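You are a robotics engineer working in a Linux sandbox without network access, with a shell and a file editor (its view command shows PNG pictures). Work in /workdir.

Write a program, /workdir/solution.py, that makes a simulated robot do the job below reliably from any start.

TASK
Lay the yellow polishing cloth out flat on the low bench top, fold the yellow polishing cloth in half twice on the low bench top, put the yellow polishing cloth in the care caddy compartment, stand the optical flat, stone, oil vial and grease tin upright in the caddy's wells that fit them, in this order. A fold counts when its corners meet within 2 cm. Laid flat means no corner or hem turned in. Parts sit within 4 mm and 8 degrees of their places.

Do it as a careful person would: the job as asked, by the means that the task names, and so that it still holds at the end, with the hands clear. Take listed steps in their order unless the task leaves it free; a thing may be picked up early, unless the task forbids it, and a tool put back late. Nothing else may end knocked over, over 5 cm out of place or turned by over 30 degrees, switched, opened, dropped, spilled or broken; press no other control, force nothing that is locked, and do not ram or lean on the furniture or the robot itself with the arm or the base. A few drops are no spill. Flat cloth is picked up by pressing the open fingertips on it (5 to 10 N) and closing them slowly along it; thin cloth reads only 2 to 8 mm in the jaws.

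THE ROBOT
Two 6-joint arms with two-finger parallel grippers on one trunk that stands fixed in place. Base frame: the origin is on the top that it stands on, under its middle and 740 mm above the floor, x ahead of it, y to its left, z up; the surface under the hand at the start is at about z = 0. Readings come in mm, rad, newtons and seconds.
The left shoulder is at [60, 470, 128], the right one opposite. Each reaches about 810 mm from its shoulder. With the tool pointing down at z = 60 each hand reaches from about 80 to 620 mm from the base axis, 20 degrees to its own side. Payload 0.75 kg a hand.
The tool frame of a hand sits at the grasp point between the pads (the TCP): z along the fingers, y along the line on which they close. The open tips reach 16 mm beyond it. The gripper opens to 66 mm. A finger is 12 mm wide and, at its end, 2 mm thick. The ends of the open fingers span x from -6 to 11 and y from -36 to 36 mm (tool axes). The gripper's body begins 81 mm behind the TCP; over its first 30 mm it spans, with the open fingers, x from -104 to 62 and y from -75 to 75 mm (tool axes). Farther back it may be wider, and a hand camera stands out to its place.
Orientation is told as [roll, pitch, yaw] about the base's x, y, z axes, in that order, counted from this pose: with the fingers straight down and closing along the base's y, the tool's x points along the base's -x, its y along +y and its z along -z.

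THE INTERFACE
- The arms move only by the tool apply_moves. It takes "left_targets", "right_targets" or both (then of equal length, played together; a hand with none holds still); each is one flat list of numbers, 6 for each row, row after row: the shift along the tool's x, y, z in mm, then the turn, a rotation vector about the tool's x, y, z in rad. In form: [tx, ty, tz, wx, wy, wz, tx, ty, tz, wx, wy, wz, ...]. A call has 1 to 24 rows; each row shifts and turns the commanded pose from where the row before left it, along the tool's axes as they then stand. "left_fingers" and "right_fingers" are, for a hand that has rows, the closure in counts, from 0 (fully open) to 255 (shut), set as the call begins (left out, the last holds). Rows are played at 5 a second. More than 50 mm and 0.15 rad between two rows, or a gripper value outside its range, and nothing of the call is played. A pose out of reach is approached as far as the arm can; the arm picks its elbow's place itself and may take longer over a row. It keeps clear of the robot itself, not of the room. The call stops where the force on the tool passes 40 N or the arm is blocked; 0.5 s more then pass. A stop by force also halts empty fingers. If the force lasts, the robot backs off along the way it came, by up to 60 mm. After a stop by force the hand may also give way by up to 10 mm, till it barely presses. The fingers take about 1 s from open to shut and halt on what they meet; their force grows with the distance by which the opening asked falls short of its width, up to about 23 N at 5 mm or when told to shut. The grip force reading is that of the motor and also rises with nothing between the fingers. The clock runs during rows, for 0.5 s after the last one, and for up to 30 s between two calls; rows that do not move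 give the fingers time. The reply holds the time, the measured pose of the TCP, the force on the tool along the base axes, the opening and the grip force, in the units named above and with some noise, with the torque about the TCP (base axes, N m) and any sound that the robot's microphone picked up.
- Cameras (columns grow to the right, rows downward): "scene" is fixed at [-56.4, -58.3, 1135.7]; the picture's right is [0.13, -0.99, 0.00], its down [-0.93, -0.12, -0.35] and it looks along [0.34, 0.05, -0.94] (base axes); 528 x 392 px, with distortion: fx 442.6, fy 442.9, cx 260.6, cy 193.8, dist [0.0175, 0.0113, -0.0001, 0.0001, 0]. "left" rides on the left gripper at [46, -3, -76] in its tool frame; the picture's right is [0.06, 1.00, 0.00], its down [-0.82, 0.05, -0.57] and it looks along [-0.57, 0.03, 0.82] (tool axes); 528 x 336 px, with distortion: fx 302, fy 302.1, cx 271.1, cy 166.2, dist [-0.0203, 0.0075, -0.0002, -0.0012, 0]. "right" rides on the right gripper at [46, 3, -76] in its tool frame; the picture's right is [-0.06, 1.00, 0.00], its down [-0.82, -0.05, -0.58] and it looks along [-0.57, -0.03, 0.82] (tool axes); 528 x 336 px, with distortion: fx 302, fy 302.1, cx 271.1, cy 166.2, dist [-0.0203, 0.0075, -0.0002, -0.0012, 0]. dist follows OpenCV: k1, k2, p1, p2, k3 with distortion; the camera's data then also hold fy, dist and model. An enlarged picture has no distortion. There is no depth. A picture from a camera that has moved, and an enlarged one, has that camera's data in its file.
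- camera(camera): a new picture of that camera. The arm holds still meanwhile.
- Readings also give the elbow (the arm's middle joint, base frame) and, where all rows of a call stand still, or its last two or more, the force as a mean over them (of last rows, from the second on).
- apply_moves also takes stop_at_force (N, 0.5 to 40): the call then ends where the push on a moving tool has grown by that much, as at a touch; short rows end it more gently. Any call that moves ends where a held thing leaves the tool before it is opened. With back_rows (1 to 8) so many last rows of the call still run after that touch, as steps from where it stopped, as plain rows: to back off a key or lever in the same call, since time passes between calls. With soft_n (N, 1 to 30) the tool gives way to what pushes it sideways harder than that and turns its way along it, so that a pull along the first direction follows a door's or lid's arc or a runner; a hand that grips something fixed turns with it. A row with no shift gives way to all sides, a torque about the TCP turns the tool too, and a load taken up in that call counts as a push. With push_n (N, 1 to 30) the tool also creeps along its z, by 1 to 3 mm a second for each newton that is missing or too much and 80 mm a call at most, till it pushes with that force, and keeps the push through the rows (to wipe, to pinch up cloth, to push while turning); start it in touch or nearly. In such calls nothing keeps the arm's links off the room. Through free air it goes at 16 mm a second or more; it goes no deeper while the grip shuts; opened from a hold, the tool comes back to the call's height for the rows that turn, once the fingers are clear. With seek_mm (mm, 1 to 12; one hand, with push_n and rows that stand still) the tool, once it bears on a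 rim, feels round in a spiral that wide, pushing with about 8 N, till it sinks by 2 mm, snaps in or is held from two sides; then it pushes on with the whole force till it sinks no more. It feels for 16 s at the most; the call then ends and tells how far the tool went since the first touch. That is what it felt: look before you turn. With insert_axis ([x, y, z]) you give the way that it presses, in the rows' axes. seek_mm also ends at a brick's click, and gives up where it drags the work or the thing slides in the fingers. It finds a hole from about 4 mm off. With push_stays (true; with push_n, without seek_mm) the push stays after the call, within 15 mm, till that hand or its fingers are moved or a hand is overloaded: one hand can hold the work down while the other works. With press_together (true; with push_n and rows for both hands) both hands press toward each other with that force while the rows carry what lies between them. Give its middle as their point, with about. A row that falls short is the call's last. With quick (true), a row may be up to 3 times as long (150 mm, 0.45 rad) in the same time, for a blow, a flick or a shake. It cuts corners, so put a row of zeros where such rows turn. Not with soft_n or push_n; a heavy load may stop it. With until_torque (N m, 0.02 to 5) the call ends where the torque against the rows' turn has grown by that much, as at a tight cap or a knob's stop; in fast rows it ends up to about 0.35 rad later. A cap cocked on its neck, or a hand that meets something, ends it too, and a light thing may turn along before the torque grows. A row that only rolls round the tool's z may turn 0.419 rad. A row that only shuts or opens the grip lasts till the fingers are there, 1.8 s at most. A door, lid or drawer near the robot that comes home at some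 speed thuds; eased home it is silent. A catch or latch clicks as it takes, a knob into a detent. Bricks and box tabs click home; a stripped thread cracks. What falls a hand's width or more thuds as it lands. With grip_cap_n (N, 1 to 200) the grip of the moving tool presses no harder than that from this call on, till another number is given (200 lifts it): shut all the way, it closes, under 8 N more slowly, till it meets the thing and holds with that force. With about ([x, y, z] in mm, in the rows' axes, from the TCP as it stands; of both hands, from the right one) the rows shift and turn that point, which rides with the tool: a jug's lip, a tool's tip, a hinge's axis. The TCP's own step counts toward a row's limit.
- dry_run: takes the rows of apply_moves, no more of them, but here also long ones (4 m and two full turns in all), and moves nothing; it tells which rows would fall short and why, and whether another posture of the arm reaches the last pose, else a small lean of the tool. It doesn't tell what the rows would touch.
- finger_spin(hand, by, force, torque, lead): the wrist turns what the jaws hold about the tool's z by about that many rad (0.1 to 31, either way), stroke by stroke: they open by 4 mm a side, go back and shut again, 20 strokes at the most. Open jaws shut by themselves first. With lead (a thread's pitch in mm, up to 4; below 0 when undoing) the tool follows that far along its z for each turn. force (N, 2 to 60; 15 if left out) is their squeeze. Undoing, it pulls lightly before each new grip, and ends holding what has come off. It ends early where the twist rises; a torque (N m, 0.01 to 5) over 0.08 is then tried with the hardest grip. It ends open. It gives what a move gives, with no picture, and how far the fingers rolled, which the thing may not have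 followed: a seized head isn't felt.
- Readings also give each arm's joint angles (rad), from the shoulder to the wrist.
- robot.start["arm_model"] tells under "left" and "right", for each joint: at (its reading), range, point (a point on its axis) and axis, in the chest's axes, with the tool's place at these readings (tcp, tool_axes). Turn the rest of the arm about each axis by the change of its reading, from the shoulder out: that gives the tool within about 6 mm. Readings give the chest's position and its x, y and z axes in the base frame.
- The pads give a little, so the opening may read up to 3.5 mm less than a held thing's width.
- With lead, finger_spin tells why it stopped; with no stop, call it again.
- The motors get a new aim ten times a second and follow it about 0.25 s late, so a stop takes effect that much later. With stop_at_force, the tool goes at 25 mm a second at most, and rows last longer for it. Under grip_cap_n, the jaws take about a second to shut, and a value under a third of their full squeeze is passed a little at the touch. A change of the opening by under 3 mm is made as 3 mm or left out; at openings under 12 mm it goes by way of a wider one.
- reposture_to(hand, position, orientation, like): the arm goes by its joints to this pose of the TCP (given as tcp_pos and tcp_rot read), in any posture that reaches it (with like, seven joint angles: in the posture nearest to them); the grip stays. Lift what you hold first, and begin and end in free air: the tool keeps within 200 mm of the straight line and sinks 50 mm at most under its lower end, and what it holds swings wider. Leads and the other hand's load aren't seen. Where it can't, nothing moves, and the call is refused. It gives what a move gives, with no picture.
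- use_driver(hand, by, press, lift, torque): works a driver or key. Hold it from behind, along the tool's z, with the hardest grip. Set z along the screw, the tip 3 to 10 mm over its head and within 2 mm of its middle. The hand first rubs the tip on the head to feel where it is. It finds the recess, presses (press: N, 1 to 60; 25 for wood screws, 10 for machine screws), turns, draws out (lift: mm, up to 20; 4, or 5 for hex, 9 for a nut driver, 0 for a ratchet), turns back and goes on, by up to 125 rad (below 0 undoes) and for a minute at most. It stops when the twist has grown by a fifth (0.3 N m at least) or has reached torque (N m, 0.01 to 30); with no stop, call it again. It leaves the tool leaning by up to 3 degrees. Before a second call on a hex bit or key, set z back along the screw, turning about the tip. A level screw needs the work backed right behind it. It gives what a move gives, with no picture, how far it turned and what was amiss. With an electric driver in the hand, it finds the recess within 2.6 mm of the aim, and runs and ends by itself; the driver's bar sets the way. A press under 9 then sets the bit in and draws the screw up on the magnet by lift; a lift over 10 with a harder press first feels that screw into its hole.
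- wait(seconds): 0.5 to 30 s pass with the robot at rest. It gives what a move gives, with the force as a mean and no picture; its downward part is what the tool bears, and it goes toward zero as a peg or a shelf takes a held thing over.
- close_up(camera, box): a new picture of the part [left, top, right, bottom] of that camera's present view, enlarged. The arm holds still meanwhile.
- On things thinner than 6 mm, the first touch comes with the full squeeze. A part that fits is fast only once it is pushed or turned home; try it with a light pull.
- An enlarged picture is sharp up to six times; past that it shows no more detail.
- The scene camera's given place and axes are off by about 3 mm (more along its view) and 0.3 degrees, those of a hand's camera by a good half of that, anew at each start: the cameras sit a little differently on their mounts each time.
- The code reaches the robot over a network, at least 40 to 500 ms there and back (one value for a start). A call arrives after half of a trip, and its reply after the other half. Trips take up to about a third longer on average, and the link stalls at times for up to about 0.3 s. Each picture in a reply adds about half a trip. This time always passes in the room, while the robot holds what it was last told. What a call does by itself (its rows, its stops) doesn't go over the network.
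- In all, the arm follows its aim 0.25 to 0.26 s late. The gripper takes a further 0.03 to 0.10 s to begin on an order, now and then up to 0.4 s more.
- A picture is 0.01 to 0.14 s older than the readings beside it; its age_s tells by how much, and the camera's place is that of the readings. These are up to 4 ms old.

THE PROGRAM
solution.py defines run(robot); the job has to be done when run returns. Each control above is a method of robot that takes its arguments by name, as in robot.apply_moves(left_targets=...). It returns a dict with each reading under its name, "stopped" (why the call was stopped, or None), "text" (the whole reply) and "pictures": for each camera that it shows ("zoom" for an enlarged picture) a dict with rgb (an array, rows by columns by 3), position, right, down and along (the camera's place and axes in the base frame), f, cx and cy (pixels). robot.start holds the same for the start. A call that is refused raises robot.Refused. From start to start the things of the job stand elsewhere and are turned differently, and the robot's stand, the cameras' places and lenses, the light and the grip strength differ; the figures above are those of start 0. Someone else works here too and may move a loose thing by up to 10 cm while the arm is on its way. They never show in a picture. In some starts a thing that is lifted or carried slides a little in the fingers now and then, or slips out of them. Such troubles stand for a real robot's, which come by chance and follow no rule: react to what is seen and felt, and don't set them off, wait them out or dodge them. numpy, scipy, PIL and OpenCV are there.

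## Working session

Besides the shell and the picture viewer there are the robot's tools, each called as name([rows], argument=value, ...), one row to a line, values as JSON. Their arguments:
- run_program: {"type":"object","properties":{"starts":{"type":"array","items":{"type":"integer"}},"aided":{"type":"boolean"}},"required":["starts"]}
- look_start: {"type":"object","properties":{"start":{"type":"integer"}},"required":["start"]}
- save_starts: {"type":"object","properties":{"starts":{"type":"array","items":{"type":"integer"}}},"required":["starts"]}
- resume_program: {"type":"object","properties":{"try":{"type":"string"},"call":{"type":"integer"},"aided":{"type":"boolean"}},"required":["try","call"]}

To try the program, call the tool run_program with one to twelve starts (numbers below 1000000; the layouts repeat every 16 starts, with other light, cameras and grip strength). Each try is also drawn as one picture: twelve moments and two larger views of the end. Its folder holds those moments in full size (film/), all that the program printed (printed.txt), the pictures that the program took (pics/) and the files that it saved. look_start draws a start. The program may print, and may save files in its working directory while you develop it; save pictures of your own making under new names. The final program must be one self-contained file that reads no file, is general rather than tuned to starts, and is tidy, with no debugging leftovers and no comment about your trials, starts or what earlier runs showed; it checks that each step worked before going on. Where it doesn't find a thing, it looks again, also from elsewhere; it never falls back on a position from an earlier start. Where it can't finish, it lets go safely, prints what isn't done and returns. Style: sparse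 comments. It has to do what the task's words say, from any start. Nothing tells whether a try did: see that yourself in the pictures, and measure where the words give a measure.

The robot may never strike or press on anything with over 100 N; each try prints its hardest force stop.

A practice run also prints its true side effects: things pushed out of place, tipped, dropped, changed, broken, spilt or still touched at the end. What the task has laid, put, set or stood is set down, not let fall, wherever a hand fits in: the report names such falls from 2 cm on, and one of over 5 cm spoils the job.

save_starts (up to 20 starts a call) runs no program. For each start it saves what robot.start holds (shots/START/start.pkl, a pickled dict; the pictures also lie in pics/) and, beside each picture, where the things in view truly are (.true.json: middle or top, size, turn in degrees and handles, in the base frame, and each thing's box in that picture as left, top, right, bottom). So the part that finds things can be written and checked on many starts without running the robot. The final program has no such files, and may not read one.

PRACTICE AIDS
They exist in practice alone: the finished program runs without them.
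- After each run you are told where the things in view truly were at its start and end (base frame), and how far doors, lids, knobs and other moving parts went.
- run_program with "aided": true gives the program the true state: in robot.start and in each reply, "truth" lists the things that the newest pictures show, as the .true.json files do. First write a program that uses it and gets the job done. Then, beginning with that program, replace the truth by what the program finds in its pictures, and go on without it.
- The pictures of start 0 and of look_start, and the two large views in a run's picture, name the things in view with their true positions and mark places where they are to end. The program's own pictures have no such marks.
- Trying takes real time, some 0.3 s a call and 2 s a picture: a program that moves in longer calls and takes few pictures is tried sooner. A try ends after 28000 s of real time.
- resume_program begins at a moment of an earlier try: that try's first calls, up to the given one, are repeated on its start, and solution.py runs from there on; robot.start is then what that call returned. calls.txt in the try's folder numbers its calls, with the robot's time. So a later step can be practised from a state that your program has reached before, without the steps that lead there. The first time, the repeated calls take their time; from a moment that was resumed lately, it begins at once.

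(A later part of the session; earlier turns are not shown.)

```bash
cd /workdir; cat src/30_job.py src/60_run.py; cat exp/dbg.py exp/e56.py
```

```text
# ---------------------------------------------------------------- the bench and the caddy

MAP = Grid((-80, -800), (720, 640), 2.0)
BODY = np.array([[x, y, z] for x in np.linspace(-104, 62, 7) for y in np.linspace(-75, 75, 7) for z in (-81, -111)])

SURVEY = {"left": [(400, 170, -0.2, (0, 0)), (260, 60, -1.6, (0.1, -0.3)), (200, 120, -0.4, (-0.2, 0.1)),
                   (420, 150, -2.2, (0, 0)), (330, 230, -1.0, (0, 0)), (300, 40, 0.5, (0, -0.2))],
          "right": [(190, -110, 1.6, (0, 0)), (270, 50, 0.3, (0.1, 0.4)), (290, -30, 2.2, (0.3, 0.1)),
                    (400, -90, 1.2, (0, 0)), (300, -380, -0.4, (0, 0)), (330, 0, 1.0, (0.2, 0.3))]}


def hand_points(T, opening):
    """Points on the fingers and the gripper's body."""
    depth = np.array([0, 8, 16, 28, 45, 70.0])
    fingers = [[x + 0.12 * d * np.sign(x), s * (opening / 2 + t * (2 + 0.42 * d)), FINGER_END[2] - d]
               for d in depth for x in (-6, 11) for s in (-1, 1) for t in (0, 1)]
    return apply(T, fingers), apply(T, BODY)


def gap_over(heights, P, most=21.0):
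    """About how far these points stay from the things on a height map."""
    for gap in np.arange(0.0, most, 3.0):
        cells = MAP.to_cell(P[:, None, :2] + circle((0, 0), gap, 8)).round().astype(int)
        tops = heights[cells[..., 1].clip(0, MAP.shape[0] - 1), cells[..., 0].clip(0, MAP.shape[1] - 1)]
        if ((tops > 0) & (tops + gap > P[:, 2:])).any():
            return gap - 1.5
    return most


def clearance(heights, T, opening):
    fingers, body = hand_points(T, opening)
    return min(gap_over(heights, np.vstack([fingers, body])), body[:, 2].min())


def hands_apart(A, B):
    """The gap between the bodies of two grippers."""
    gaps = []
    for D in (inv(A) @ B, inv(B) @ A):
        P = apply(D, BODY)
        gaps.append(np.linalg.norm(P - np.clip(P, (-104, -75, -200), (62, 75, -81)), axis=1).min())
    return min(gaps)


def ease(arm, poses):
    """How comfortably the arm takes all these poses; below 0 it may not."""
    margin = min(arm.margin(T) for T in poses)
    return min(margin, 0.05 + 0.2 * margin, 0.11)


class Bench:
    def __init__(self, rig):
        self.rig = rig
        self.caddy, self.home, self.board, self.parts, self.filled = None, None, None, {}, []

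    def well(self, name, yaw=0.0):
        return self.caddy @ flat_pose(*WELLS[name][0], yaw, CADDY_FLOOR + HALF[name][2])

    def tray(self):
        return apply(self.caddy, level(rectangle(TRAY_MID, TRAY_HALF)))

    def overview(self):
        self.rig.park()
        self.rig.scene = self.rig.picture("scene")
        return self.rig.scene

    def calibrate(self):
        """Scales the scene camera by the caddy, maps the bench's grain, and learns from it how each arm's readings err."""
        rig = self.rig
        rig.white = self.overview().white
        rig.scene_scale *= self.see_caddy()[1] + 0.001
        self.overview()
        rig.speckles = Speckles(rig.tiles((60, -470), (620, 540)), Grid((0, -560), (680, 600)))
        for hand in HANDS:
            sighted, fixes = False, 0
            for x, y, yaw, lean in SURVEY[hand]:
                rig.travel({hand: pose(vec(x, y, 130), pointing_down(yaw, lean))}, fingers={hand: FULL_OPEN})
                sighted = sighted or rig.sight_fingers(hand)
                fixes += rig.look(hand).fixed
                log(hand, sighted, fixes, rig.mount_error[hand])
                if fixes >= 3 and sighted:
                    break
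            if not fixes:
                raise Failed("the %s hand's camera finds no bearings on the bench" % hand)
            rig.park(hand)

    def see_caddy(self):
        """The caddy's pose, and how large it seems."""
        for _ in range(2):
            guess = guess_caddy(self.overview())
            if guess is not None:
                view = self.rig.zoom(apply(guess, level(rectangle((0, 0), CADDY_HALF + 15), CADDY_TOP)))
                T, share, scale = fit_caddy([view], guess, self.filled, stretch=0.01)
                log("caddy", T[:2, 3], round(math.degrees(yaw_of(T)), 1), round(share, 2), round(scale, 4))
                if share > 0.3:
                    return T, scale
        raise Failed("the caddy is not to be seen")

    def find_caddy(self, touched=False):
        """Finds the caddy. If someone else has moved it, the place where it belongs moves with it."""
        T = self.see_caddy()[0]
        if self.home is None:
            self.home = T
        elif not touched and norm((T - self.caddy)[:3, 3]) > 25:
            self.home = flat_pose(*(self.home + T - self.caddy)[:2, 3], yaw_of(self.home) + yaw_of(T) - yaw_of(self.caddy))
            log("  home moved", self.home[:2, 3])
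        self.caddy = T
        self.parts.update({name: self.well(name) for name in self.filled})
        return T

    def heights(self, *without):
        """A map of how high things stand on the bench."""
        things = [(circle((0, 0), 55), 900.0)]
        for arm in self.rig.arm.values():
            things += [(circle(arm.shoulder[:2], 122), 20.0), (circle(arm.shoulder[:2], 80), 190.0)]
        for T, half, top in ((self.board, BOARD_HALF[:2], 2 * BOARD_HALF[2]), (self.caddy, CADDY_HALF, CADDY_TOP)):
            if T is not None and not (T is self.caddy and "caddy" in without):
                things.append((apply(T, level(rectangle((0, 0), half))), top))
        for name, T in self.parts.items():
            if name not in without:
                P = apply(T, hull_of(name))
                things.append((cv2.convexHull(P[:, :2].astype(np.float32))[:, 0], P[:, 2].max()))
        heights = np.max([MAP.fill(polygon) * np.float32(top) for polygon, top in things], axis=0)
        return heights * (1 - MAP.fill(self.tray())) if "tray" in without else heights

    def room(self, *without):
        """A map of how far each place is from things, and from the end of the work area."""
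        P = MAP.points()
        free = (self.heights(*without) == 0) & (P[..., 0] < 590) & (P[..., 1] < 530)
        return cv2.distanceTransform(free.astype(np.uint8), cv2.DIST_L2, 5) * MAP.cell

    def floors(self, P):
        """The heights at which a part near this place may rest."""
        near = lambda T, half: T is not None and (abs(apply(inv(T), P)[:2]) < half + 25).all()
        if near(self.caddy, CADDY_HALF):
            return CADDY_FLOOR, CADDY_TOP, 0.0
        return (0.0, 2 * BOARD_HALF[2]) if self.board is None or near(self.board, BOARD_HALF[:2]) else (0.0,)

    def sill(self, P):
        """The height below which a part at this place is hidden in a well."""
        return CADDY_TOP + 2 if any(norm((self.well(name)[:3, 3] - P)[:2]) < 20 for name in WELLS) else -np.inf

    def spots(self, name, views):
        """Places where the pictures seem to show a part, each with the picture that shows it best."""
        P = BENCH.points()
        allowed = (P[..., 0] < 680) & (P[..., 1] < 600) & (np.linalg.norm(P, axis=2) > 70)
        for arm in self.rig.arm.values():
            allowed &= np.linalg.norm(P - arm.shoulder[:2], axis=2) > 120
        for spot, view in spots_of(name, views, allowed):
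            view = copy.copy(view)
            view.floor = self.sill(spot)
            T, quality = fit_part(name, [view], spot, self.floors(spot))
            log("  spot", name, T[:3, 3], round(quality, 2))
            if quality > 0.45:
                yield spot, view, T, quality

    def survey(self):
        """Finds the caddy, the board and the parts about it."""
        self.find_caddy()
        guess = guess_board(self.rig.scene)
        mid = vec(260, 340) if guess is None else guess[:2, 3]
        views = self.rig.tiles(mid - (160, 220), mid + (160, 200))
        self.board = None if guess is None else fit_board(views, guess)[0]
        for name in PARTS:
            for _, _, T, quality in self.spots(name, views):
                if quality > 0.55:
                    self.parts[name] = T
                    break

    def hitches(self):
        """Stretches of wall that the fingers can grip, as (middle, outward bearing, thickness) in the caddy's frame."""
        wall = CADDY_HALF[0] - TRAY_HALF
        for s in np.arange(-84.0, 85.0, 12.0):
            yield vec(s, wall / 2 - CADDY_HALF[1]), -math.pi / 2, wall
            for side in (-1, 1):
                yield vec(side * (CADDY_HALF[0] - wall / 2), TRAY_MID[1] + s), math.pi / 2 * (1 - side), wall
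        for mid, size in WELLS.values():
            rim = mid[1] + np.max(size)
            yield vec(mid[0], (rim + CADDY_HALF[1]) / 2), math.pi / 2, CADDY_HALF[1] - rim

    def plan_tow(self, start, goal):
        way, heights, best = unit(goal[:2, 3] - start[:2, 3]), self.heights("caddy"), (-np.inf,)
        for mid, outward, wall in self.hitches():
            pull = unit(start[:2, :2] @ mid) @ way
            if abs(pull) < 0.9:
                continue
            for hand, side, lean in ((h, s, k) for h in HANDS for s in (-1, 1) for k in np.arange(-0.6, 0.61, 0.15)):
                grip = tip_pose(at(mid, CADDY_TOP - 10), leaning(outward + side * math.pi / 2, lean))
                poses = [start @ grip, shifted(start @ grip, 50 * UP), goal @ grip, shifted(goal @ grip, 50 * UP)]
                comfort = ease(self.rig.arm[hand], poses)
                score = 5 * comfort - math.acos(abs(pull)) + 0.3 * (pull > 0) - 0.2 * abs(lean)
                if comfort > 0 and score > best[0] and clearance(heights, start @ grip, wall + 16) > 4:
                    best = (score, hand, grip, wall)
        return best[1:]

    def slide_caddy(self, place, within=12.0):
        """Tows the caddy by its wall to the pose that place() gives."""
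        rig = self.rig
        self.find_caddy()
        for _ in range(6):
            start, goal = self.caddy, place()
            if norm(goal[:2, 3] - start[:2, 3]) < within:
                return
            for share in (1.0, 0.75, 0.5, 0.25):
                end = between(start, goal, share)
                plan = self.plan_tow(start, end)
                if plan:
                    break
            else:
                break
            hand, grip, wall = plan
            opening = wall + 16
            rig.travel({hand: shifted(start @ grip, 55 * UP)}, fingers={hand: FULL_OPEN})
            view = rig.look(hand)
            seen, share, _ = fit_caddy([view], start, self.filled, (5, 3, 2))
            log("tow", hand, grip[:3, 3], seen[:2, 3] - start[:2, 3], share)
            touched = share > 0.3 and norm(seen[:2, 3] - start[:2, 3]) < 8
            if touched:
                T = start @ grip
                rig.lower({hand: T}, (30, 17, 0), fingers={hand: opening})
                rig.grip({hand: 0}, 3)
                log("  grip", rig.width(hand), wall, rig.where(hand)[:3, 3] - T[:3, 3])
                if abs(rig.width(hand) - wall) < 5:
                    stop = rig.follow({hand: [end @ grip]}, 16)
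                    log("  towed", stop, rig.where(hand)[:3, 3] - (end @ grip)[:3, 3], rig.force(hand), rig.width(hand))
                    rig.follow({hand: [end @ grip]}, 16)
                rig.grip({hand: opening}, 3)
                rig.follow({hand: [shifted(rig.where(hand), 50 * UP)]}, 20)
            self.find_caddy(touched)
        if norm(place()[:2, 3] - self.caddy[:2, 3]) > 3 * within:
            raise Failed("the caddy could not be slid")


# ---------------------------------------------------------------- the job

TROUBLE = (Failed, ValueError, IndexError, cv2.error)


def clear(rig, put_down):
    """Sets down whatever the hands hold, and takes them off the bench."""
    def back_off():
        for hand in HANDS:
            rig.grip({hand: FULL_OPEN}, 5)
            rig.call("apply_moves", **{hand + "_targets": [*(25 * rig.reading(hand)[2, :3]), 0, 0, 0] * 3})

    for way_out in (put_down, put_down, back_off):
        try:
            way_out()
            return rig.park()
        except TROUBLE as trouble:
            log("CLEAR", trouble)


def persist(rig, step, tries, put_down=lambda: None):
    """Repeats a step, which returns False or raises Failed if it did not work."""
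    reason = None
    for _ in range(tries):
        try:
            if step() is not False:
                return
            reason = "it did not come out right"
        except TROUBLE as trouble:
            dbg_trouble()
            reason = trouble
            clear(rig, put_down)
    raise Failed(reason)


def run(robot):
    rig = Rig(robot)
    bench = Bench(rig)
    parts = Parts(bench)
    undone = ["cloth", *PARTS, "caddy back in its place"]
    try:
        persist(rig, bench.calibrate, 3)
        persist(rig, bench.survey, 3)
        cloth = Cloth(bench)
        persist(rig, cloth.put_away, 30, cloth.abandon)
        undone.remove("cloth")
        dbg_done(rig, "cloth")
        for name in PARTS:
            persist(rig, lambda: parts.seat(name), 3, parts.abandon)
            undone.remove(name)
            dbg_done(rig, name)
    except Failed as failure:
        print("Stopped:", failure)
    try:
        if "cloth" not in undone:
            persist(rig, lambda: bench.slide_caddy(lambda: bench.home), 3)
            undone.pop()
        rig.park()
    except Failed as failure:
        print("Stopped:", failure)
    print("Not done: " + ", ".join(undone) if undone else "Done.")
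import pickle, time
np.set_printoptions(precision=1, suppress=True, linewidth=200)
_log = open('log.txt', 'a')
def log(*a):
    print(*a, file=_log, flush=True)
def truth(rig):
    return {t['name'].split()[-1]: t for t in rig.state.get('truth', [])}
def dump(name, obj):
    pickle.dump(obj, open(name + '.pkl', 'wb'))
def save(name, view):
    cv2.imwrite(name + '.png', (view.rgb if hasattr(view, 'rgb') else view)[..., ::-1])
def corners(rig):
    return np.array(truth(rig)['cloth']['own_corners'])
def box(c, a, b=None, zs=(0,)):
    b = a if b is None else b
    return np.array([[c[0] + i * a, c[1] + j * b, z] for i in (-1, 1) for j in (-1, 1) for z in zs])
def show(cloth, name):
    rig = cloth.rig; sh = cloth.outline
    g = Grid(sh.mid - 240, sh.mid + 240, 1.0)
    im = g.warp(sh.view, sh.view.rgb, 2)
    for t in sh.tips():
        c = tuple(g.to_cell(t['at']).astype(int).tolist()); cv2.circle(im, c, 5, (255, 0, 0), 1)
    if truth(rig):
        C = corners(rig)
        for k, c in enumerate(C): cv2.drawMarker(im, tuple(g.to_cell(c).astype(int).tolist()), (0, 0, 255), cv2.MARKER_CROSS, 9, 2)
        log(name, C.astype(int).tolist(), 'sides', np.linalg.norm(C - np.roll(C, -1, 0), axis=1), truth(rig)['cloth']['lies_open'], 'top', truth(rig)['cloth']['top_z'])
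    log(name, 'area', round(sh.area), 't', rig.state['time_s'], 'call', rig.calls)
    save(name, im[::-1, ::-1])
    dump(name, (sh.view.__dict__, rig.white, truth(rig)))
_call = Rig.call
def _counted(self, name, **a):
    self.calls = getattr(self, 'calls', 0) + 1
    r = _call(self, name, **a)
    if r.get('stopped'): log('    STOP', self.calls, r['stopped'], [self.width(h) for h in HANDS])
    return r
Rig.call = _counted
def true_left_limit(rig):
    T = truth(rig); b = T['board']
    ys = [apply(flat_pose(*b['centre'][:2], math.radians(b['yaw'])), level(rectangle((0, 0), vec(130, 40))))[:, 1].min()]
    ys += [T[n]['centre'][1] - 38 for n in ('flat', 'stone', 'vial', 'tin') if n in T]
    return min(170, min(ys) - 15)
_play = Rig.play
def _checked(self, paths, fingers=None, **o):
    s = _play(self, paths, fingers, **o)
    for h, p in paths.items():
        if p[-1] is not None and not s and norm(p[-1][:3, 3] - self.where(h)[:3, 3]) > 30:
            log('SHORT', h, p[-1][:3, 3], self.where(h)[:3, 3], 'call', self.calls, [l for l in self.state['text'].split('\n') if not l.startswith(('left', 'right', 'chest', 'time', 'truth'))][:3])
    return s
Rig.play = _checked
def variant():
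    L=eval(open('/workdir/exp/var.txt').read())
    if isinstance(L,dict): return L
    k=int(open('/workdir/exp/count.txt').read()); open('/workdir/exp/count.txt','w').write(str(k+1))
    V={**L[0],**L[k%len(L)]}; log(V); return V
def rect(cloth,name):
    sh=cloth.look(); show(cloth,name)
    r=cv2.minAreaRect(sh.points.astype(np.float32)); log('rect',np.r_[r[0],r[1],r[2]]); return r
def st(rig,name):
    rig.picture('scene'); log('  ',name,corners(rig).astype(int).tolist(),[rig.width(h) for h in HANDS],[tip_of(rig.where(h)).round().astype(int).tolist() for h in HANDS])

def dump_cal(rig):
    dump('cal', ((rig.speckles.map.astype(np.float16), rig.speckles.known), {h: (rig.arm[h].fit, rig.arm[h].doubt) for h in HANDS}, rig.scene.__dict__, rig.mount_error, rig.scene_scale))
def restore(rig, run):
    c = pickle.load(open('/workdir/runs/%s/cal.pkl' % run, 'rb')); (m, k), fits, scene = c[:3]
    rig.speckles = Speckles([], Grid((0, -560), (680, 600))); rig.speckles.map, rig.speckles.known = m.astype(np.float32), k
    for h in HANDS: rig.arm[h].fit, rig.arm[h].doubt = fits[h]
    rig.scene.__dict__.update(scene); rig.white = rig.scene.white = white_of(rig.scene)
    if len(c) > 4: rig.scene_scale = c[4]
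    if len(c) > 3: rig.mount_error = c[3]
    else:
        for h,x in (('left',vec(1.0,2.0,0.4)),('right',vec(-0.3,-0.6,-0.6))):
            rig.mount_error[h]=x; rig.arm[h].fit[12:15]+=x/1.5

_n = [0]
def dbg_low(view, rays):
    im = view.rgb.copy()
    for r in rays: cv2.circle(im, tuple(view.project(r[1]).astype(int).tolist()), 5, (255, 0, 0), 1)
    _n[0] += 1; save('low%02d' % _n[0], im[::-1, ::-1])

def dbg_zoom(rig, name, mid, half):
    v = rig.zoom(level(vec(*mid) + rectangle((0, 0), half))); save(name, v); dump(name, (v.__dict__, rig.white, truth(rig)))

_pn = [0]
def dbg_part(rig, name, views, T):
    _pn[0] += 1; ims = []
    for v in views:
        im = v.rgb.copy()
        for b in BANDS[name]:
            P, D = rim_of(name, b, apply(inv(T), v.eye))
            for q in v.project(apply(T, P)):
                if abs(q).max() < 5000: cv2.circle(im, (int(q[0] + .5), int(q[1] + .5)), 1, (255, 0, 255), -1)
        ims.append(cv2.resize(im, (528, 336)))
    save('p%02d' % _pn[0], np.hstack(ims)); dump('p%02d' % _pn[0], (name, [v.__dict__ for v in views], T, truth(rig)))
    t = truth(rig).get(name)
    if t: log('    truth', t['centre'], t['yaw'], t['tilt'], 'p%02d' % _pn[0])
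def dbg_caddy(v, T):
    im = v.rgb.copy(); im[v.hidden] //= 2
    for o in [rectangle(TRAY_MID, TRAY_HALF)] + [well_outline(n) for n in WELLS]:
        for q in v.project(apply(T, level(along_outline(o, 4.0, 2.0)[0], CADDY_TOP))):
            if abs(q).max() < 5000: cv2.circle(im, (int(q[0] + .5), int(q[1] + .5)), 1, (0, 255, 255), -1)
    save('w%02d' % _pn[0], im); dump('w%02d' % _pn[0], (v.__dict__, T))

job = run
def run(robot):
    import traceback
    try: main(robot)
    except Exception as e:
        log('CRASH', traceback.format_exc()); print('CRASH', e)

_cn = [0]
def dbg_state(cloth, Q, gaps, sides, short):
    show(cloth, 'c%02d' % _cn[0]); _cn[0] += 1; log('   quad', sides, gaps, short)

def snap(rig, name, mid, half):
    v = rig.zoom(level(vec(*mid) + rectangle((0, 0), half))); dump(name, (v.__dict__, rig.white, truth(rig), {h: rig.where(h) for h in HANDS})); return v

def spread_of(C):
    return max(norm(a[:2] - b[:2]) for a in C for b in C)

def setup(robot, RUN):
    rig = Rig(robot); restore(rig, RUN); bench = Bench(rig)
    bench.home, bench.caddy, bench.board, bench.parts, y = pickle.load(open('/workdir/runs/%s/bench.pkl' % RUN, 'rb'))
    return rig, bench, Cloth(bench)

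REC = []
def st(rig, name):
    if not truth(rig): return
    rig.picture('scene'); C = corners(rig)
    if name == 'flat':
        REC[:] = np.argsort([bearing(c[:2] - C[:, :2].mean(0)) for c in C])[[3, 2, 1, 0]]
    if not REC: return
    C = C[REC]; f = lambda a: '(' + ','.join('%d' % round(x) for x in a) + ')'
    if name == 'flat': log(' FOLD flat e %.1f' % ((norm(C[1] - C[3]) - norm(C[0] - C[2])) / 2 ** .5), 'z', C[:, 2], 'call', rig.calls)
    elif name in ('hung', 'ramp', 'laid', 'left'): log('  ', name, 'L2-L1', f(C[1] - C[0]), 'L3-L4', f(C[2] - C[3]), 'L1', f(C[0]), 'L4', f(C[3]), *[f(tip_of(rig.where(h))) for h in HANDS])
_fn = [0]
def dbg_strip(cloth, strip, lower, end):
    _fn[0] += 1; dump('s%d' % _fn[0], (strip.view.__dict__, cloth.rig.white, truth(cloth.rig)))
    log(' STRIP', _fn[0], 'est %.1f' % farthest(lower, lower), 'corner', lower[0] - end[:2])
def dbg_fold(cloth, size, z):
    nm = ('g%d' if z else 'f%d') % _fn[0]; dump(nm, (cloth.outline.view.__dict__, cloth.rig.white, truth(cloth.rig)))
    s = ''
    if truth(cloth.rig) and REC:
        C = corners(cloth.rig)[REC]; f = lambda a: '(' + ','.join('%d' % round(x) for x in a) + ')'
        R = turn([0, 0, math.pi / 4 - bearing(C.mean(0)[:2] - cloth.outline.mid)]) if z else np.eye(3)
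        s = '%.1f rel L4: ' % spread_of(C) + ' '.join(f(R @ (c - C[3])) for c in C[:3])
    log(' STOWED' if z else ' FOLDED', _fn[0], 'est %.1f' % farthest(cloth.tips, cloth.tips), 'true', s, np.round(size), 'call', cloth.rig.calls, 't', cloth.rig.state['time_s'])
def dbg_trouble():
    import traceback
    log('FAILED', traceback.format_exc())
def dbg_done(rig, name):
    log('DONE', name, rig.calls, rig.state['time_s'])
class TimeUp(Exception): pass
_state = dbg_state
def dbg_state(cloth, *a):
    if not _cn[0]:
        dump_cal(cloth.rig); b = cloth.bench; dump('bench', (b.home, b.caddy, b.board, b.parts, cloth.y))
    _state(cloth, *a)
    if cloth.rig.state['time_s'] > 1500: raise TimeUp
_done = dbg_done
def dbg_done(rig, name):
    _done(rig, name)
    if rig.state['time_s'] > 1500 and name != 'tin': raise TimeUp

def main(robot):
    try: job(robot)
    except TimeUp: log('TIMEUP'); print('time up')
```

```bash
cd /workdir; sed -n 1,300p src/40_cloth.py
```

```text
# ---------------------------------------------------------------- the cloth

SIDE = 313.0
PINCH = 48.0
INSET = 14.0
FOLD_X = 234.0
RAMP = 250.0
HANGS = 138.0
SKEW = 7.0
MEET = vec(1, 8, 0)
STRIP_CORNER = vec(144, 14)
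CLOTH_TIME = 5200.0
HANG = vec(340, 0, 580)
LAY = [(-25, 335), (-25, 282), (95, 238), (245, 75), (325, 22), (317, 4)]
DRAW = [(60, 350), (0, 300), (90, 262), (220, 200), (320, 100), (395, 14)]
# The second fold swings one end of the strip about its middle: bearing and rise in degrees, and slack.
ROLL = [(10, 3, 2), (25, 4, 4), (45, 4, 5), (67, 4, 5), (90, 4, 4), (105, 4, 3), (120, 6, 2), (135, 12, 1),
        (150, 22, 0), (163, 26, 0), (170, 20, 0), (176, 10, 0), (180, 0, 0)]


def sides_of(corners):
    return np.linalg.norm(corners - np.roll(corners, -1, 0), axis=1)


def farthest(A, B):
    return np.linalg.norm(A[:, None] - B, axis=2).max()


class Hold:
    """A place on a hem: u runs along the hem toward the other hold, v into the cloth."""

    def __init__(self, place, u, inside, skip=0.0):
        self.u, self.v = u, vec(-u[1], u[0]) * inside
        self.place = place + skip * u

    def spot(self, outline, slant, margin):
        """Where to pinch a ridge that runs at this angle to the hem, with both fingers on the cloth."""
        c, s, half = abs(math.cos(slant)), abs(math.sin(slant)), PINCH / 2
        margin += 16 * s * c
        first = (self.place + self.u * (margin + max(INSET, half * s + 6 * c + 3))
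                 + self.v * (margin + max(INSET, half * c + 6 * s + 3)))
        across = heading(bearing(self.u) + slant + math.pi / 2)[:2]
        for along, inward in sorted(itertools.product(range(0, 50, 4), (0, 3, 6)), key=lambda d: d[0] + 3 * d[1]):
            spot = first + along * self.u + inward * self.v
            if outline.covers(spot + np.outer((-1, 0, 1), across * (half + 2))).all():
                return spot
        return None


class Cloth:
    def __init__(self, bench):
        self.bench, self.rig = bench, bench.rig
        self.outline, self.random = None, np.random.default_rng(0)
        taken = (bench.heights() > 0) & (MAP.points()[..., 0] > 150) & (MAP.points()[..., 1] > 60)
        taken &= MAP.fill(apply(bench.caddy, level(rectangle((0, 0), CADDY_HALF + 5)))) == 0
        self.limit = float(np.clip(MAP.points()[taken][:, 1].min(initial=230), 85, 230))
        self.y, self.margin, self.way, self.drawn = min(self.limit - 195, -45), 0.0, 1, 0

    def make_room(self):
        """Tows the caddy to the right, clear of where the cloth is spread."""
        def aside():
            T = self.bench.caddy
            reach = apply(T, level(rectangle((0, 0), CADDY_HALF)))[:, 1].max() - T[1, 3]
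            return flat_pose(np.clip(T[0, 3], 380, 410), min(T[1, 3], self.limit - 500 - reach), yaw_of(T))

        self.bench.slide_caddy(aside, 15.0)

    def look(self, z=2.0):
        rough = Outline(self.bench.overview())
        if rough.area < 5000:
            raise Failed("the cloth is not to be seen")
        self.outline = Outline(self.rig.zoom(np.vstack([level(rough.points + d, h) for d in (-35, 35) for h in (0, 10)])), z)
        return self.outline

    def pinch(self, goals, opening=PINCH, push=7, heights=(20, 8)):
        rig = self.rig
        rig.travel({h: shifted(T, 50 * UP) for h, T in goals.items()}, 140, fingers={h: opening for h in goals})
        # Pressing makes the soft arm creep away from its shoulder.
        rig.lower({h: shifted(T, 2.5 * unit(at(rig.arm[h].shoulder - T[:3, 3], 0))) for h, T in goals.items()}, heights)
        rig.press({h: [None] * 7 for h in goals}, push)
        rig.press({h: [None] * 6 for h in goals}, push, {h: 0 for h in goals})
        log("  pinch", [(h, tip_of(rig.where(h)) - tip_of(T), rig.width(h)) for h, T in goals.items()])
        self.ease_off(goals)
        self.margin = 0.0 if self.holds(goals) else (self.margin + 4) % 16
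        return self.holds(goals)

    def ease_off(self, hands):
        """Lifts the hands off the bench, into which they are still aimed after a push."""
        rig = self.rig
        for _ in range(2):
            if min(tip_of(rig.where(h))[2] for h in hands) < 8:
                rig.follow({h: [self.nudged(h, 26 * UP)] for h in hands}, 13)

    def nudged(self, hand, by):
        T = self.rig.where(hand)
        return stretch_to(self.rig.arm[hand], tip_of(T) + by, T[:3, :3], 588)

    def holds(self, hands):
        return all(self.rig.width(h) > 0.7 for h in hands)

    def let_go(self, hands, opening=36, away=(0, 0, 0)):
        self.rig.grip({h: opening for h in hands}, 3)
        self.rig.follow({h: [self.nudged(h, z * UP + np.multiply(away, z / 70)) for z in (25, 70)] for h in hands}, 20)

    def put_down(self, hands):
        """Lowers whatever the hands still hold onto the free bench, and lets go."""
        rig = self.rig
        holding = [h for h in hands if self.holds([h])]
        for h in hands:
            if h not in holding:
                rig.grip({h: 36}, 2)
                rig.follow({h: [self.nudged(h, vec(0, 40 * np.sign(rig.arm[h].shoulder[1]), 60))]}, 25)
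                rig.park(h)
        if len(holding) == 1 and tip_of(rig.where(holding[0]))[2] > 100:
            self.trail(holding[0])
        elif holding:
            floor = ndimage.maximum_filter(self.bench.heights(), 41)
            tips = {h: tip_of(rig.where(h)) for h in holding}
            rig.follow({h: [self.nudged(h, UP * min(0, MAP.sample(floor, [p])[0] + 25 - p[2]))] for h, p in tips.items()}, 25)
            self.let_go(holding)

    def abandon(self):
        self.put_down([h for h in HANDS if self.rig.width(h) < 12])

    def hanging(self, hand, tip):
        arm = self.rig.arm[hand]
        return stretch_to(arm, tip, pointing_down(bearing(tip - arm.shoulder)))

    def trail(self, hand):
        """Lays the cloth that hangs from one hand on the middle of the bench."""
        rig = self.rig
        z = max(tip_of(rig.where(hand))[2], 300)
        rig.follow({hand: [self.nudged(hand, 40 * UP)]}, 25)
        rig.travel({hand: self.hanging(hand, vec(450, self.y, min(z, 420)))}, min(z, 420), 30)
        rig.follow({hand: [self.hanging(hand, vec(x, self.y, z)) for x, z in ((390, 200), (280, 30))]}, 25)
        self.let_go([hand])

    # ------------------------------------------------------------ bringing the corners out

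    def lift_way(self, hand, T):
        """Poses that lift the cloth clear of the bench and let it hang over the middle."""
        arm, start = self.rig.arm[hand], tip_of(T)
        twist, out = wrap(bearing(-T[:3, 0]) - bearing(start - arm.shoulder)), at(start - arm.shoulder, 0)
        top = at(arm.shoulder + unit(out) * np.clip(norm(out), 330, 540), 520)
        stations = np.array([[*at(start, 40), twist], [*at(start, 200), 0.6 * twist], [*top, 0], [*HANG, 0]])
        marks = [a + (b - a) * s for a, b in zip(stations, stations[1:]) for s in (0, 0.25, 0.5, 0.75)] + [stations[-1]]
        return [stretch_to(arm, m[:3], pointing_down(bearing(m[:3] - arm.shoulder) + m[3])) for m in marks]

    def lift(self, tips):
        """Hangs the cloth from one hand, taking it near a tip of its outline."""
        heights, options = self.bench.heights("tray"), []
        for tip in tips:
            spot = self.outline.hold_near(tip["at"], tip["inward"], PINCH + 32 + self.margin)
            worth = tip["own"] - tip["angle"] + 1.5 * self.random.random()
            for hand, off, flip, lean in itertools.product(HANDS, (-0.6, 0, 0.6), (0, math.pi), np.arange(-0.6, 0.61, 0.2)):
                arm, T = self.rig.arm[hand], tip_pose(at(spot, 0), leaning(bearing(tip["inward"]) + off + flip, lean))
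                comfort = ease(arm, [T, shifted(T, 50 * UP)])
                if comfort > 0 and clearance(heights, T, PINCH) > 8:
                    options.append((worth + 4 * comfort - abs(lean) - 0.4 * abs(off) - 0.15 * abs(arm.inverse(T)[0][5]), hand, T))
        for _, hand, T in sorted(options, key=lambda option: -option[0])[:30]:
            way = self.lift_way(hand, T)
            if ease(self.rig.arm[hand], way) > 0:
                log(" lift", hand, tip_of(T))
                if self.pinch({hand: T}) and not self.rig.follow({hand: way}, 30) and self.holds([hand]):
                    return hand
                return self.put_down([hand])
        raise Failed("the cloth is out of reach")

    def catch(self, hand):
        """Takes the hanging cloth's lowest tip, which is one of its corners."""
        rig, inward = self.rig, -np.sign(self.rig.arm[hand].shoulder[1])
        near, rays = at(HANG, 270), []
        for place, yaw, back in ((70, 78, 190), (118, 112, 160), (70, 78, 190)):
            T = tip_pose(near - back * heading(inward * math.radians(place)), leaning(inward * math.radians(yaw), 1.0))
            T = stretch_to(rig.arm[hand], tip_of(T), T[:3, :3], 590)
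            rig.travel({hand: T}, 100, fingers={hand: FULL_OPEN})
            view = rig.look(hand, learn=False)
            seen = low_rays(view, near)
            dbg_low(view, seen)
            rays += [seen] if seen else []
            near = at(near, np.clip(seen[0][1][2], 160, 380) if seen else 380)
            if len(rays) == 2:
                break
        else:
            return False
        tips = [(p[2] + 2 * miss, p - UP * miss / 2) for p, miss in itertools.starmap(crossing, itertools.product(*rays))
                if miss < 50 and norm((p - HANG)[:2]) < 150]
        log("  catch", [crossing(*r) for r in itertools.product(*rays)])
        if not tips:
            return False
        tip = min(tips, key=lambda t: t[0])[1]
        for yaw in inward * np.radians((105, 95, 115, 85, 125)):
            way = [tip_pose(tip + 17 * UP + s * heading(yaw), leaning(yaw, 1.45)) for s in (-100, -60, -30, 20)]
            if ease(rig.arm[hand], way) > 0:
                for T, step in zip(way, (30, 20, 16, 16)):
                    rig.follow({hand: [T]}, step)
                dbg_low(rig.look(hand, learn=False), [(0, tip)])
                rig.grip({hand: 0}, 6)
                log("  caught", rig.width(hand), tip_of(rig.where(hand)) - tip)
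                return self.holds([hand])
        return False

    def draw_out(self):
        """Lays the cloth, which hangs between the hands, on the bench with its flaps trailing."""
        rig = self.rig
        gap = norm(tip_of(rig.where("left")) - tip_of(rig.where("right"))) + 30
        y, ways, self.way = min(self.y, self.limit - 55 - gap / 2), {}, -self.way
        for hand, side in zip(HANDS, (1, -1)):
            arm, now = rig.arm[hand], rig.where(hand)
            way = [stretch_to(arm, vec(360 + self.way * (s - 230), y + side * gap / 2, z), pointing_down(-side * 1.2))
                   for s, z in DRAW]
            ways[hand] = [rig.within_reach(hand, between(now, way[0], s)) for s in (0.25, 0.5, 0.75)] + way
        log("  draw", self.way, gap, y, [round(ease(rig.arm[h], ways[h]), 2) for h in HANDS])
        if rig.follow(ways, 22):
            return self.put_down(HANDS)
        self.let_go(HANDS)

    def hand_over(self, giver):
        rig, taker, ways = self.rig, other(giver), {}
        for hand in HANDS:
            arm = rig.arm[hand]
            goal = self.hanging(hand, HANG + (0, 95 * np.sign(arm.shoulder[1]), -30))
            ways[hand] = [rig.within_reach(hand, between(rig.where(hand), goal, s)) for s in np.linspace(0.2, 1, 5)]
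        rig.follow(ways, 25)
        rig.grip({giver: FULL_OPEN}, 4)
        rig.follow({giver: [ways[giver][-1] @ pose(-90 * UP, np.eye(3))], taker: [ways[taker][-1]]}, 25)
        return taker

    def shake_out(self, tips):
        """Hangs the cloth up, and gets hold of two places on it that lie far apart."""
        rig, hand = self.rig, self.lift(tips)
        needed = 315
        for twist in (0.0, 0.6, -0.6, 0.0, 0.5) if hand else ():
            T = self.hanging(hand, HANG)
            rig.follow({hand: [stretch_to(rig.arm[hand], HANG, turn(twist * UP) @ T[:3, :3])]}, 20, 0.08)
            rig.grip({hand: 0}, 4)
            if not self.holds([hand]):
                break
            if self.catch(other(hand)):
                if norm(tip_of(rig.where("left")) - tip_of(rig.where("right"))) > needed:
                    return self.draw_out()
                log("  hand over")
                hand, needed = self.hand_over(hand), needed - 45
        if hand:
            self.put_down(HANDS)

    # ------------------------------------------------------------ two hands

    def hauls(self, grips, stations, slants=None):
        """Poses of both hands through stations (x, y, z, bearing from right to left, gap), from where they pinch."""
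        tips = [tip_of(grips[h]) for h in HANDS]
        first = vec(*(tips[0] + tips[1])[:2] / 2, 30, bearing(tips[0] - tips[1]), norm(tips[0] - tips[1]))
        stations = [first + (0, 0, 60, 0, 0)] + [vec(*s) for s in stations]
        marks = [(first, 0.0)] + [(a + (b - a) * s, min(1.0, max(0.0, k - 1 + s)))
                                  for k, (a, b) in enumerate(zip([first] + stations, stations)) for s in (0.25, 0.5, 0.75, 1.0)]
        ways = {}
        for hand, side in zip(HANDS, (0.5, -0.5)):
            T, slant = grips[hand], (slants or {}).get(hand, 0.0)
            yaw, lean = bearing(-T[:3, 0]), math.asin(T[2, 0] * -1)
            ways[hand] = [stretch_to(self.rig.arm[hand], m[:3] + side * m[4] * heading(m[3]),
                                     leaning(yaw + m[3] - first[3] + slant * s, lean * (1 - s))) for m, s in marks]
        return ways

    def spread_plan(self, holds, span):
        """Pinches at two holds, and the way on which the cloth is lifted, stretched and drawn out on the bench."""
        heights, best = self.bench.heights(), (-np.inf,)
        for pair in (holds, holds[::-1]):
            line = bearing(pair[0].place - pair[1].place)
            swing = wrap(math.pi / 2 - line)
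            if abs(swing) > 2.0:
                continue
            options = []
            for hand, hold in zip(HANDS, pair):
                arm, found = self.rig.arm[hand], {0: [], math.pi: []}
                spots = {s: hold.spot(self.outline, s, self.margin) for s in np.radians((0, 30, -30, 60, -60, 90))}
                for slant, flip, lean in itertools.product(spots, found, np.arange(-0.7, 0.71, 0.175)):
                    if spots[slant] is None:
                        continue
                    T = tip_pose(at(spots[slant], 0), leaning(bearing(hold.u) + slant + flip, lean))
                    comfort = ease(arm, [T, shifted(T, 50 * UP)])
                    if comfort > 0 and clearance(heights, T, PINCH) > 8:
                        found[flip].append((4 * comfort - 0.6 * abs(lean) - 0.7 * abs(slant) - 0.08 * abs(arm.inverse(T)[0][5]),
                                            T, (spots[slant] - hold.place) @ hold.u, slant, lean))
                options.append([o for some in found.values() for o in sorted(some, key=lambda option: -option[0])[:7]])
            pairs = sorted(itertools.product(*options), key=lambda p: -p[0][0] - p[1][0])
            for left, right in [p for p in pairs if hands_apart(p[0][1], p[1][1]) > 14][:60]:
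                score = left[0] + right[0] - 0.15 * abs(swing)
                if score <= best[0]:
                    break
                grips = {"left": left[1], "right": right[1]}
                now = tip_of(left[1]) - tip_of(right[1])
                end = bearing(now) + wrap(math.pi / 2 - bearing(now))
                slants = {h: wrap(bearing(now * s) - bearing(hold.u)) for h, hold, s in zip(HANDS, pair, (-1, 1))}
                gap = max(span - left[2] - right[2], norm(now) - 10)
                way = -np.sign(np.cross(at(pair[0].u, 0), at(pair[0].v, 0))[2])
                x = 350 - 205 * way
                ways = self.hauls(grips, [(x + 90 * way, self.y, 240, end, max(norm(now), min(gap, norm(now) + 50)))]
                                  + [(x + s * way, self.y, z, end, gap) for s, z in LAY], slants)
```

```bash
cd /workdir; sed -n 300,600p src/40_cloth.py
```

```text
                                  + [(x + s * way, self.y, z, end, gap) for s, z in LAY], slants)
                if (all(ease(self.rig.arm[h], ways[h]) > 0 for h in HANDS)
                        and min(map(hands_apart, *ways.values())) > 10):
                    best = (score, grips, ways, way)
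                    self.info = (np.degrees([left[3], right[3]]), np.array([left[4], right[4]]), way, np.degrees(swing).round())
        return best[1:]

    def slackened(self, ways, reached):
        """The hands' ways, drawn together if the taut cloth has held them back."""
        gaps = [tip_of(A) - tip_of(B) for A, B in zip(*ways.values())]
        gap = norm(tip_of(self.rig.where("left")) - tip_of(self.rig.where("right")))
        log("   gap", round(norm(gaps[reached])), round(gap))
        if norm(gaps[reached]) < gap + 18:
            return ways
        return {h: [self.rig.within_reach(h, shifted(T, side * unit(d) * min(0.0, gap - norm(d)))) for T, d in zip(ways[h], gaps)]
                for h, side in zip(HANDS, (0.5, -0.5))}

    def spread(self, grips, ways, way):
        rig = self.rig
        if not self.pinch(grips):
            return self.put_down(HANDS)
        for first, last in ((1, 9), (9, 13), (13, -4)):
            stopped = rig.follow({h: w[first:last] for h, w in ways.items()}, 25)
            ways = self.slackened(ways, last - 1)
            if stopped and last < 0 or not self.holds(HANDS):
                return self.put_down(HANDS)
        st(rig, "down")
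        rig.follow({h: w[-1:] for h, w in ways.items()}, 8)
        rig.play({h: [None] * 4 for h in HANDS}, push_n=6)
        stroke = {h: [self.nudged(h, (s * way, 0, 0)) for s in (0, 0, 3, 7, 12, 18, 24, 30)] for h in HANDS}
        rig.play(stroke, {h: 58 for h in HANDS}, push_n=6)
        self.ease_off(HANDS)
        self.let_go(HANDS, 58)
        self.drawn = way

    def smooth(self, corners, way):
        """Strokes the hem that was held outward with the shut fingertips, to draw out the pinches' ridge."""
        rig, lead = self.rig, corners[[2, 1] if way > 0 else [3, 0]]
        out = at(unit(lead.mean(0) - corners.mean(0)), 0)
        u = unit(at(lead[1] - lead[0], 0))
        goals = {h: shifted(stretch_to(rig.arm[h], at(p, 0) + 30 * s * u + 28 * out, leaning(bearing(s * u), 0)), -40 * out)
                 for h, p, s in zip(HANDS, lead, (1, -1))}
        rig.travel({h: shifted(T, 40 * UP) for h, T in goals.items()}, 130, fingers={h: 0 for h in HANDS})
        rig.lower(goals, (18, 7))
        rig.play({h: [None] * 5 for h in HANDS}, push_n=7)
        rig.follow({h: [self.nudged(h, 40 * out)] for h in HANDS}, 8, push_n=7)
        self.ease_off(HANDS)
        self.let_go(HANDS, 0)

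    def tauten(self, ends, insets, by):
        """Pins one corner with a fingertip and draws the opposite one away from it."""
        rig, order = self.rig, np.argsort(-ends[:, 1])
        d = unit(at(ends[order[0]] - ends[order[1]], 0))
        outward = dict(zip(HANDS, (d, -d)))
        goals = {h: self.hanging(h, at(ends[k], 0) - insets[k] * outward[h]) for h, k in zip(HANDS, order)}
        hand = min(HANDS, key=lambda h: outward[h][0])
        span = lambda: (tip_of(rig.where("left")) - tip_of(rig.where("right"))) @ d
        rig.travel({h: shifted(T, 40 * UP) for h, T in goals.items()}, 130, fingers={h: 0 for h in HANDS})
        rig.lower(goals, (18, 7))
        rig.press({h: [None] * 5 for h in HANDS}, 4)
        start, led = span(), 0.0
        for _ in range(8):
            step = min(start + by - span(), 6.0)
            if step < 0.7:
                break
            rig.play({hand: [self.nudged(hand, step * outward[hand])]})
            led += step
        rig.play({hand: [self.nudged(hand, 0.7 * (span() - start - led) * outward[hand])]})
        log("  tauten", round(by, 1), round(span() - start, 1))
        self.ease_off(HANDS)

    def spreads(self, tips):
        """Pairs of holds on one hem, with the hem's length between them, the most promising first."""
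        def hold(tip, way):
            hem = tip["hems"][way]
            return Hold(tip["at"], unit(hem[:70][-1] - hem[0]), way)

        options = []
        for a, way in itertools.product(tips, (1, -1)):
            hem, start = a["hems"][way], hold(a, way)
            length, back = norm(hem[-1] - hem[0]), unit(hem[-70:][0] - hem[-1])
            if length > 190:
                ends = [b for b in tips if norm(b["at"] - hem[-1]) < 25 and norm(b["at"] - a["at"]) > SIDE - 25]
                end = Hold(ends[0]["at"], back, -way) if ends else Hold(hem[-1], back, -way, 8.0)
                worth = length / 100 + 2 * a["own"] + sum(0.5 + 2 * b["own"] for b in ends[:1])
                options.append((worth, [start, end], SIDE if ends else norm(end.place - start.place)))
            for b in tips:
                gap = b["at"] - a["at"]
                if way > 0 and min(a["own"], b["own"]) > 0.5 and 140 < norm(gap) < SIDE + 12:
                    end = hold(b, -1)
                    facing = min(start.u @ unit(gap), -end.u @ unit(gap))
                    if facing > 0.2:
                        options.append((norm(gap) / 200 + facing + 2 * (a["own"] + b["own"]), [start, end], SIDE))
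        options = [(worth + 0.4 * self.random.random(), *rest) for worth, *rest in options]
        return sorted((o for o in options if o[0] > 4.2 - 2.5 * self.outline.area / SIDE ** 2), key=lambda option: -option[0])

    def step(self):
        tips = self.outline.tips()
        for worth, holds, span in self.spreads(tips)[:5]:
            plan = self.spread_plan(holds, span)
            log(" pair", round(worth, 1), holds[0].place, holds[1].place, round(span), bool(plan))
            if plan:
                log("  plan", self.info, self.margin)
                return self.spread(*plan)
        self.shake_out(tips)

    def laid_out(self, corners, gaps):
        """Whether the cloth lies roughly open, and square to the robot."""
        sides, mid = sides_of(corners), corners.mean(0)
        return (sides.min() > 275 and sides.max() < 330 and gaps.max() < 38 and self.outline.area > 0.86 * SIDE ** 2
                and abs(mid[0] - 340) < 85 and abs(mid[1] - self.y) < 50 and abs(bearing(corners[1] - corners[0])) < 0.35)

    def flatten(self):
        """Works on the cloth till it lies flat, with no corner or hem turned in; returns its corners."""
        tried = []
        while self.rig.state["time_s"] < CLOTH_TIME:
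            corners, gaps = self.look().quadrangle()
            sides, drawn, self.drawn = sides_of(corners), self.drawn, 0
            short = SIDE * math.sqrt(2) + vec(SKEW, -SKEW) - np.linalg.norm(corners[:2] - corners[2:], axis=1)
            worst = gaps.argmax()
            dbg_state(self, corners, gaps, sides, short)
            if not self.laid_out(corners, gaps):
                tried.clear()
                self.step()
            elif drawn and sides.min() < 305:
                log(" smooth")
                self.smooth(corners, drawn)
            elif gaps[worst] > 9.5 and ("comb", worst) not in tried:
                tried.append(("comb", worst))
                log(" comb", worst)
                self.comb(corners, gaps, worst)
            elif gaps[worst] > 12.5:
                tried.clear()
                log(" turn over", worst)
                self.turn_over(corners, worst)
            elif sides.min() > 298 and "tauten" not in tried:
                tried.append("tauten")
                self.tauten(corners[::2], np.maximum(gaps[::2] + 13, 20), (short[0] - short[1]) / 2 + np.clip(short.mean(), 0, 3) + 3.5)
            elif sides.min() > 302:
                return corners
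            else:
                tried.clear()
                self.step()
        raise Failed("the cloth does not come to lie flat")

    # ------------------------------------------------------------ folding

    def halve(self, corners, way, end, spare):
        """Lifts the cloth by a ridge across it and lays it down double, the lower layer longer by twice spare."""
        rig, near, far = self.rig, level(corners[[3, 0]]), level(corners[[2, 1]])
        ends = (near + far) / 2 - way * spare * unit((far - near).sum(0))
        u = unit(ends[1] - ends[0])
        grips = {h: tip_pose(p + s * INSET * u, leaning(bearing(-s * u), 0)) for h, p, s in zip(HANDS, ends, (1, -1))}
        gap, leg = norm(ends[1] - ends[0]) - 2 * INSET, HANGS + spare
        stations = [(way * (end - ends[:, 0].mean()), leg + 22), (RAMP, leg + 22), (RAMP - 8, leg + 6), (RAMP - 130, leg - 26), (45, 42), (0, 13)]
        ways = self.hauls(grips, [(end - way * back, self.y, z, math.pi / 2, gap) for back, z in stations])
        if (not self.pinch(grips) or rig.follow({h: w[1:13] for h, w in ways.items()}, 16) or st(rig, "hung")
                or rig.follow({h: w[16:17] for h, w in ways.items()}, 16) or st(rig, "ramp")
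                or rig.follow({h: w[17:] for h, w in ways.items()}, 16) or not self.holds(HANDS)):
            return self.put_down(HANDS)
        st(rig, "laid")
        return True

    def turn_over(self, corners, k):
        """Doubles the cloth so that a corner which is turned under lies upside down, opens it, and spreads the cloth anew."""
        way = np.sign(corners[k, 0] - corners[:, 0].mean())
        if self.halve(corners, way, 335 + 95 * way, 38.0):
            self.let_go(HANDS, away=(12 * way, 0, 0))
            corners, gaps = self.look().quadrangle()
            dbg_state(self, corners, gaps, sides_of(corners), 0)
            if 9.5 < gaps[k ^ 1] < 38:
                self.comb(corners, gaps, k ^ 1)

    def comb(self, corners, gaps, k):
        """Holds the cloth down with one finger while the other skims outward over a corner that is turned up."""
        rig, d, options = self.rig, at(unit(unit(corners[k - 1] - corners[k]) + unit(corners[k - 3] - corners[k])), 0), []
        start = at(corners[k], 0) + (2 * gaps[k] + 10) * d
        for hand, flip, lean in itertools.product(HANDS, (1, -1), np.arange(-0.6, 0.61, 0.15)):
            T = tip_pose(start, turn(0.06 * np.cross(UP, d)) @ leaning(bearing(d) + flip * math.pi / 2, lean))
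            comfort = ease(rig.arm[hand], [T, shifted(T, 50 * UP), shifted(T, -40 * d)])
            if comfort > 0 and clearance(self.bench.heights(), T, FULL_OPEN) > 8:
                options.append((4 * comfort - abs(lean) - 0.1 * abs(rig.arm[hand].inverse(T)[0][5]), hand, T))
        if not options:
            return
        _, hand, T = max(options, key=lambda option: option[0])
        rig.travel({hand: shifted(T, 50 * UP)}, 130, fingers={hand: 6})
        rig.lower({hand: T}, (20, 7))
        rig.press({hand: [None] * 5}, 4)
        rig.press({hand: [self.nudged(hand, -s * d) for s in (12, 20, 26, 31, 35, 35)]}, 4, {hand: FULL_OPEN})
        self.ease_off([hand])

    def roll(self, end):
        """Swings the strip's right end, which the hand still holds, about the strip's middle and onto this place."""
        rig, start = self.rig, tip_of(self.rig.where("right"))
        mid, out, way = at(start + end, 24) / 2, at(start - end, 0) / 2, []
        for a, rise, slack in ROLL:
            a, rise = bearing(out) + math.radians(a), math.radians(rise)
            tip = mid + (norm(out) - slack) * (math.cos(rise) * heading(a) + math.sin(rise) * UP)
            way.append(stretch_to(rig.arm["right"], tip, leaning(a, 0)))
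        if rig.follow({"right": way}, 15):
            return self.put_down(["right"])
        rig.follow({"right": way[-1:]}, 10)
        st(rig, "rolled")
        self.let_go(["right"], 26, away=(-45, 0, 0))
        return True

    def mismatch(self, toward, z=0.0):
        """How far apart the corners of the folded cloth are, which lie toward this bearing; endless if it is no neat square."""
        outline = self.look(z + 4)
        _, size, angle = cv2.minAreaRect(outline.points.astype(np.float32))
        first = toward - math.pi / 4
        first += wrap(math.radians(angle) - first, math.pi / 2)
        self.tips = outline.layer_corners([heading(first + a)[:2] for a in (0, math.pi / 2)], z + 5)
        dbg_fold(self, size, z)
        if min(size) < 140 or max(size) > 195 or outline.area < 0.22 * SIDE ** 2:
            return math.inf
        return farthest(self.tips, self.tips)

    def fold(self, within):
        """Lays the cloth flat and folds it twice; returns whether its corners meet."""
        rig, corners = self.rig, self.flatten()
        st(rig, "flat")
        if not self.halve(corners, -1, FOLD_X, 0.0):
            return False
        end = tip_of(rig.where("left"))
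        self.let_go(["left"], away=(-12, 0, 0))
        rig.park("left")
        st(rig, "left")
        strip = Outline(rig.zoom(level(rectangle(end[:2] + (100, -30), 100))), 3.0)
        lower = strip.layer_corners(np.eye(2), 3.0) if strip.area > 5000 else np.zeros((1, 2))
        dbg_strip(self, strip, lower, end)
        if farthest(lower, lower) > within or farthest(lower, end[None, :2] + STRIP_CORNER) > 22:
            return self.let_go(["right"], away=(-12, 0, 0))
        return self.roll(end + MEET) and self.mismatch(math.pi / 4) < within and farthest(lower, self.tips) < within + 6

    def stow(self):
        """Tows the folded cloth by its closed corner, low over the caddy's wall and into the compartment.

        Returns the bearing toward which its corners then lie."""
        rig, arm, caddy = self.rig, self.rig.arm["right"], self.bench.find_caddy()
        closed = min(self.look(4).tips(), key=lambda t: t["at"].sum())["at"]
        d = unit(at(self.outline.mid - closed, 0))
        start, mid = at(closed, 0) + (17 + self.margin / 2) * d, apply(caddy, level(TRAY_MID))
        way = max((caddy[:3, :3] @ heading(a) for a in np.radians((45, 135, 225, 315))), key=lambda w: w @ unit(mid - start))
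        end, way = mid + 96 * way, heading(bearing(way) - 0.09)
        yaw, twist = bearing(d), wrap(bearing(-way) - bearing(d))
        back, entry = start - 30 * d, end - 284 * way
        stations = [(at(start - 10 * d, 30), 0, -0.15), (at(back, 65), 0, -0.3)]
        stations += [(at(back + (entry - back) * s, 65), s, -0.3) for s in (0.25, 0.5, 0.75, 1.0)]
        stations += [(at(end - 60 * way, 65), 1, -0.3), (at(end - 20 * way, 25), 1, -0.15), (at(end, 8), 1, 0)]
        poses = [stretch_to(arm, p, leaning(yaw + twist * s, lean)) for p, s, lean in stations]
        if (not self.pinch({"right": tip_pose(start, leaning(yaw, 0))}, 56, 3, (26, 14, 6))
                or rig.follow({"right": poses[:2]}, 14)):
            self.put_down(["right"])
            return yaw
        if rig.follow({"right": poses[2:7]}, 19) or rig.follow({"right": poses[7:]}, 12):
            self.put_down(["right"])
        else:
            self.let_go(["right"], 50)
        return bearing(-way)

    def in_tray(self):
        """Whether the cloth, as last seen, lies within the compartment's walls."""
        P = apply(inv(self.bench.find_caddy()), level(self.outline.points))[:, :2]
        log("  inside", TRAY_HALF - abs(P - TRAY_MID).max())
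        return abs(P - TRAY_MID).max() < TRAY_HALF + 4

    def put_away(self):
        """One go at flattening, folding and stowing the cloth; returns whether it lies well folded in the compartment."""
        within = 17.5 + 2.0 * self.rig.state["time_s"] / CLOTH_TIME
        self.make_room()
        if not self.fold(within):
            return False
        for _ in range(3):
            toward = self.stow()
            if self.mismatch(toward, CADDY_FLOOR) > within + 3:
                break
            if self.in_tray():
                return True
            if abs(toward - math.pi / 4) > 0.4:
                break
        return False
```

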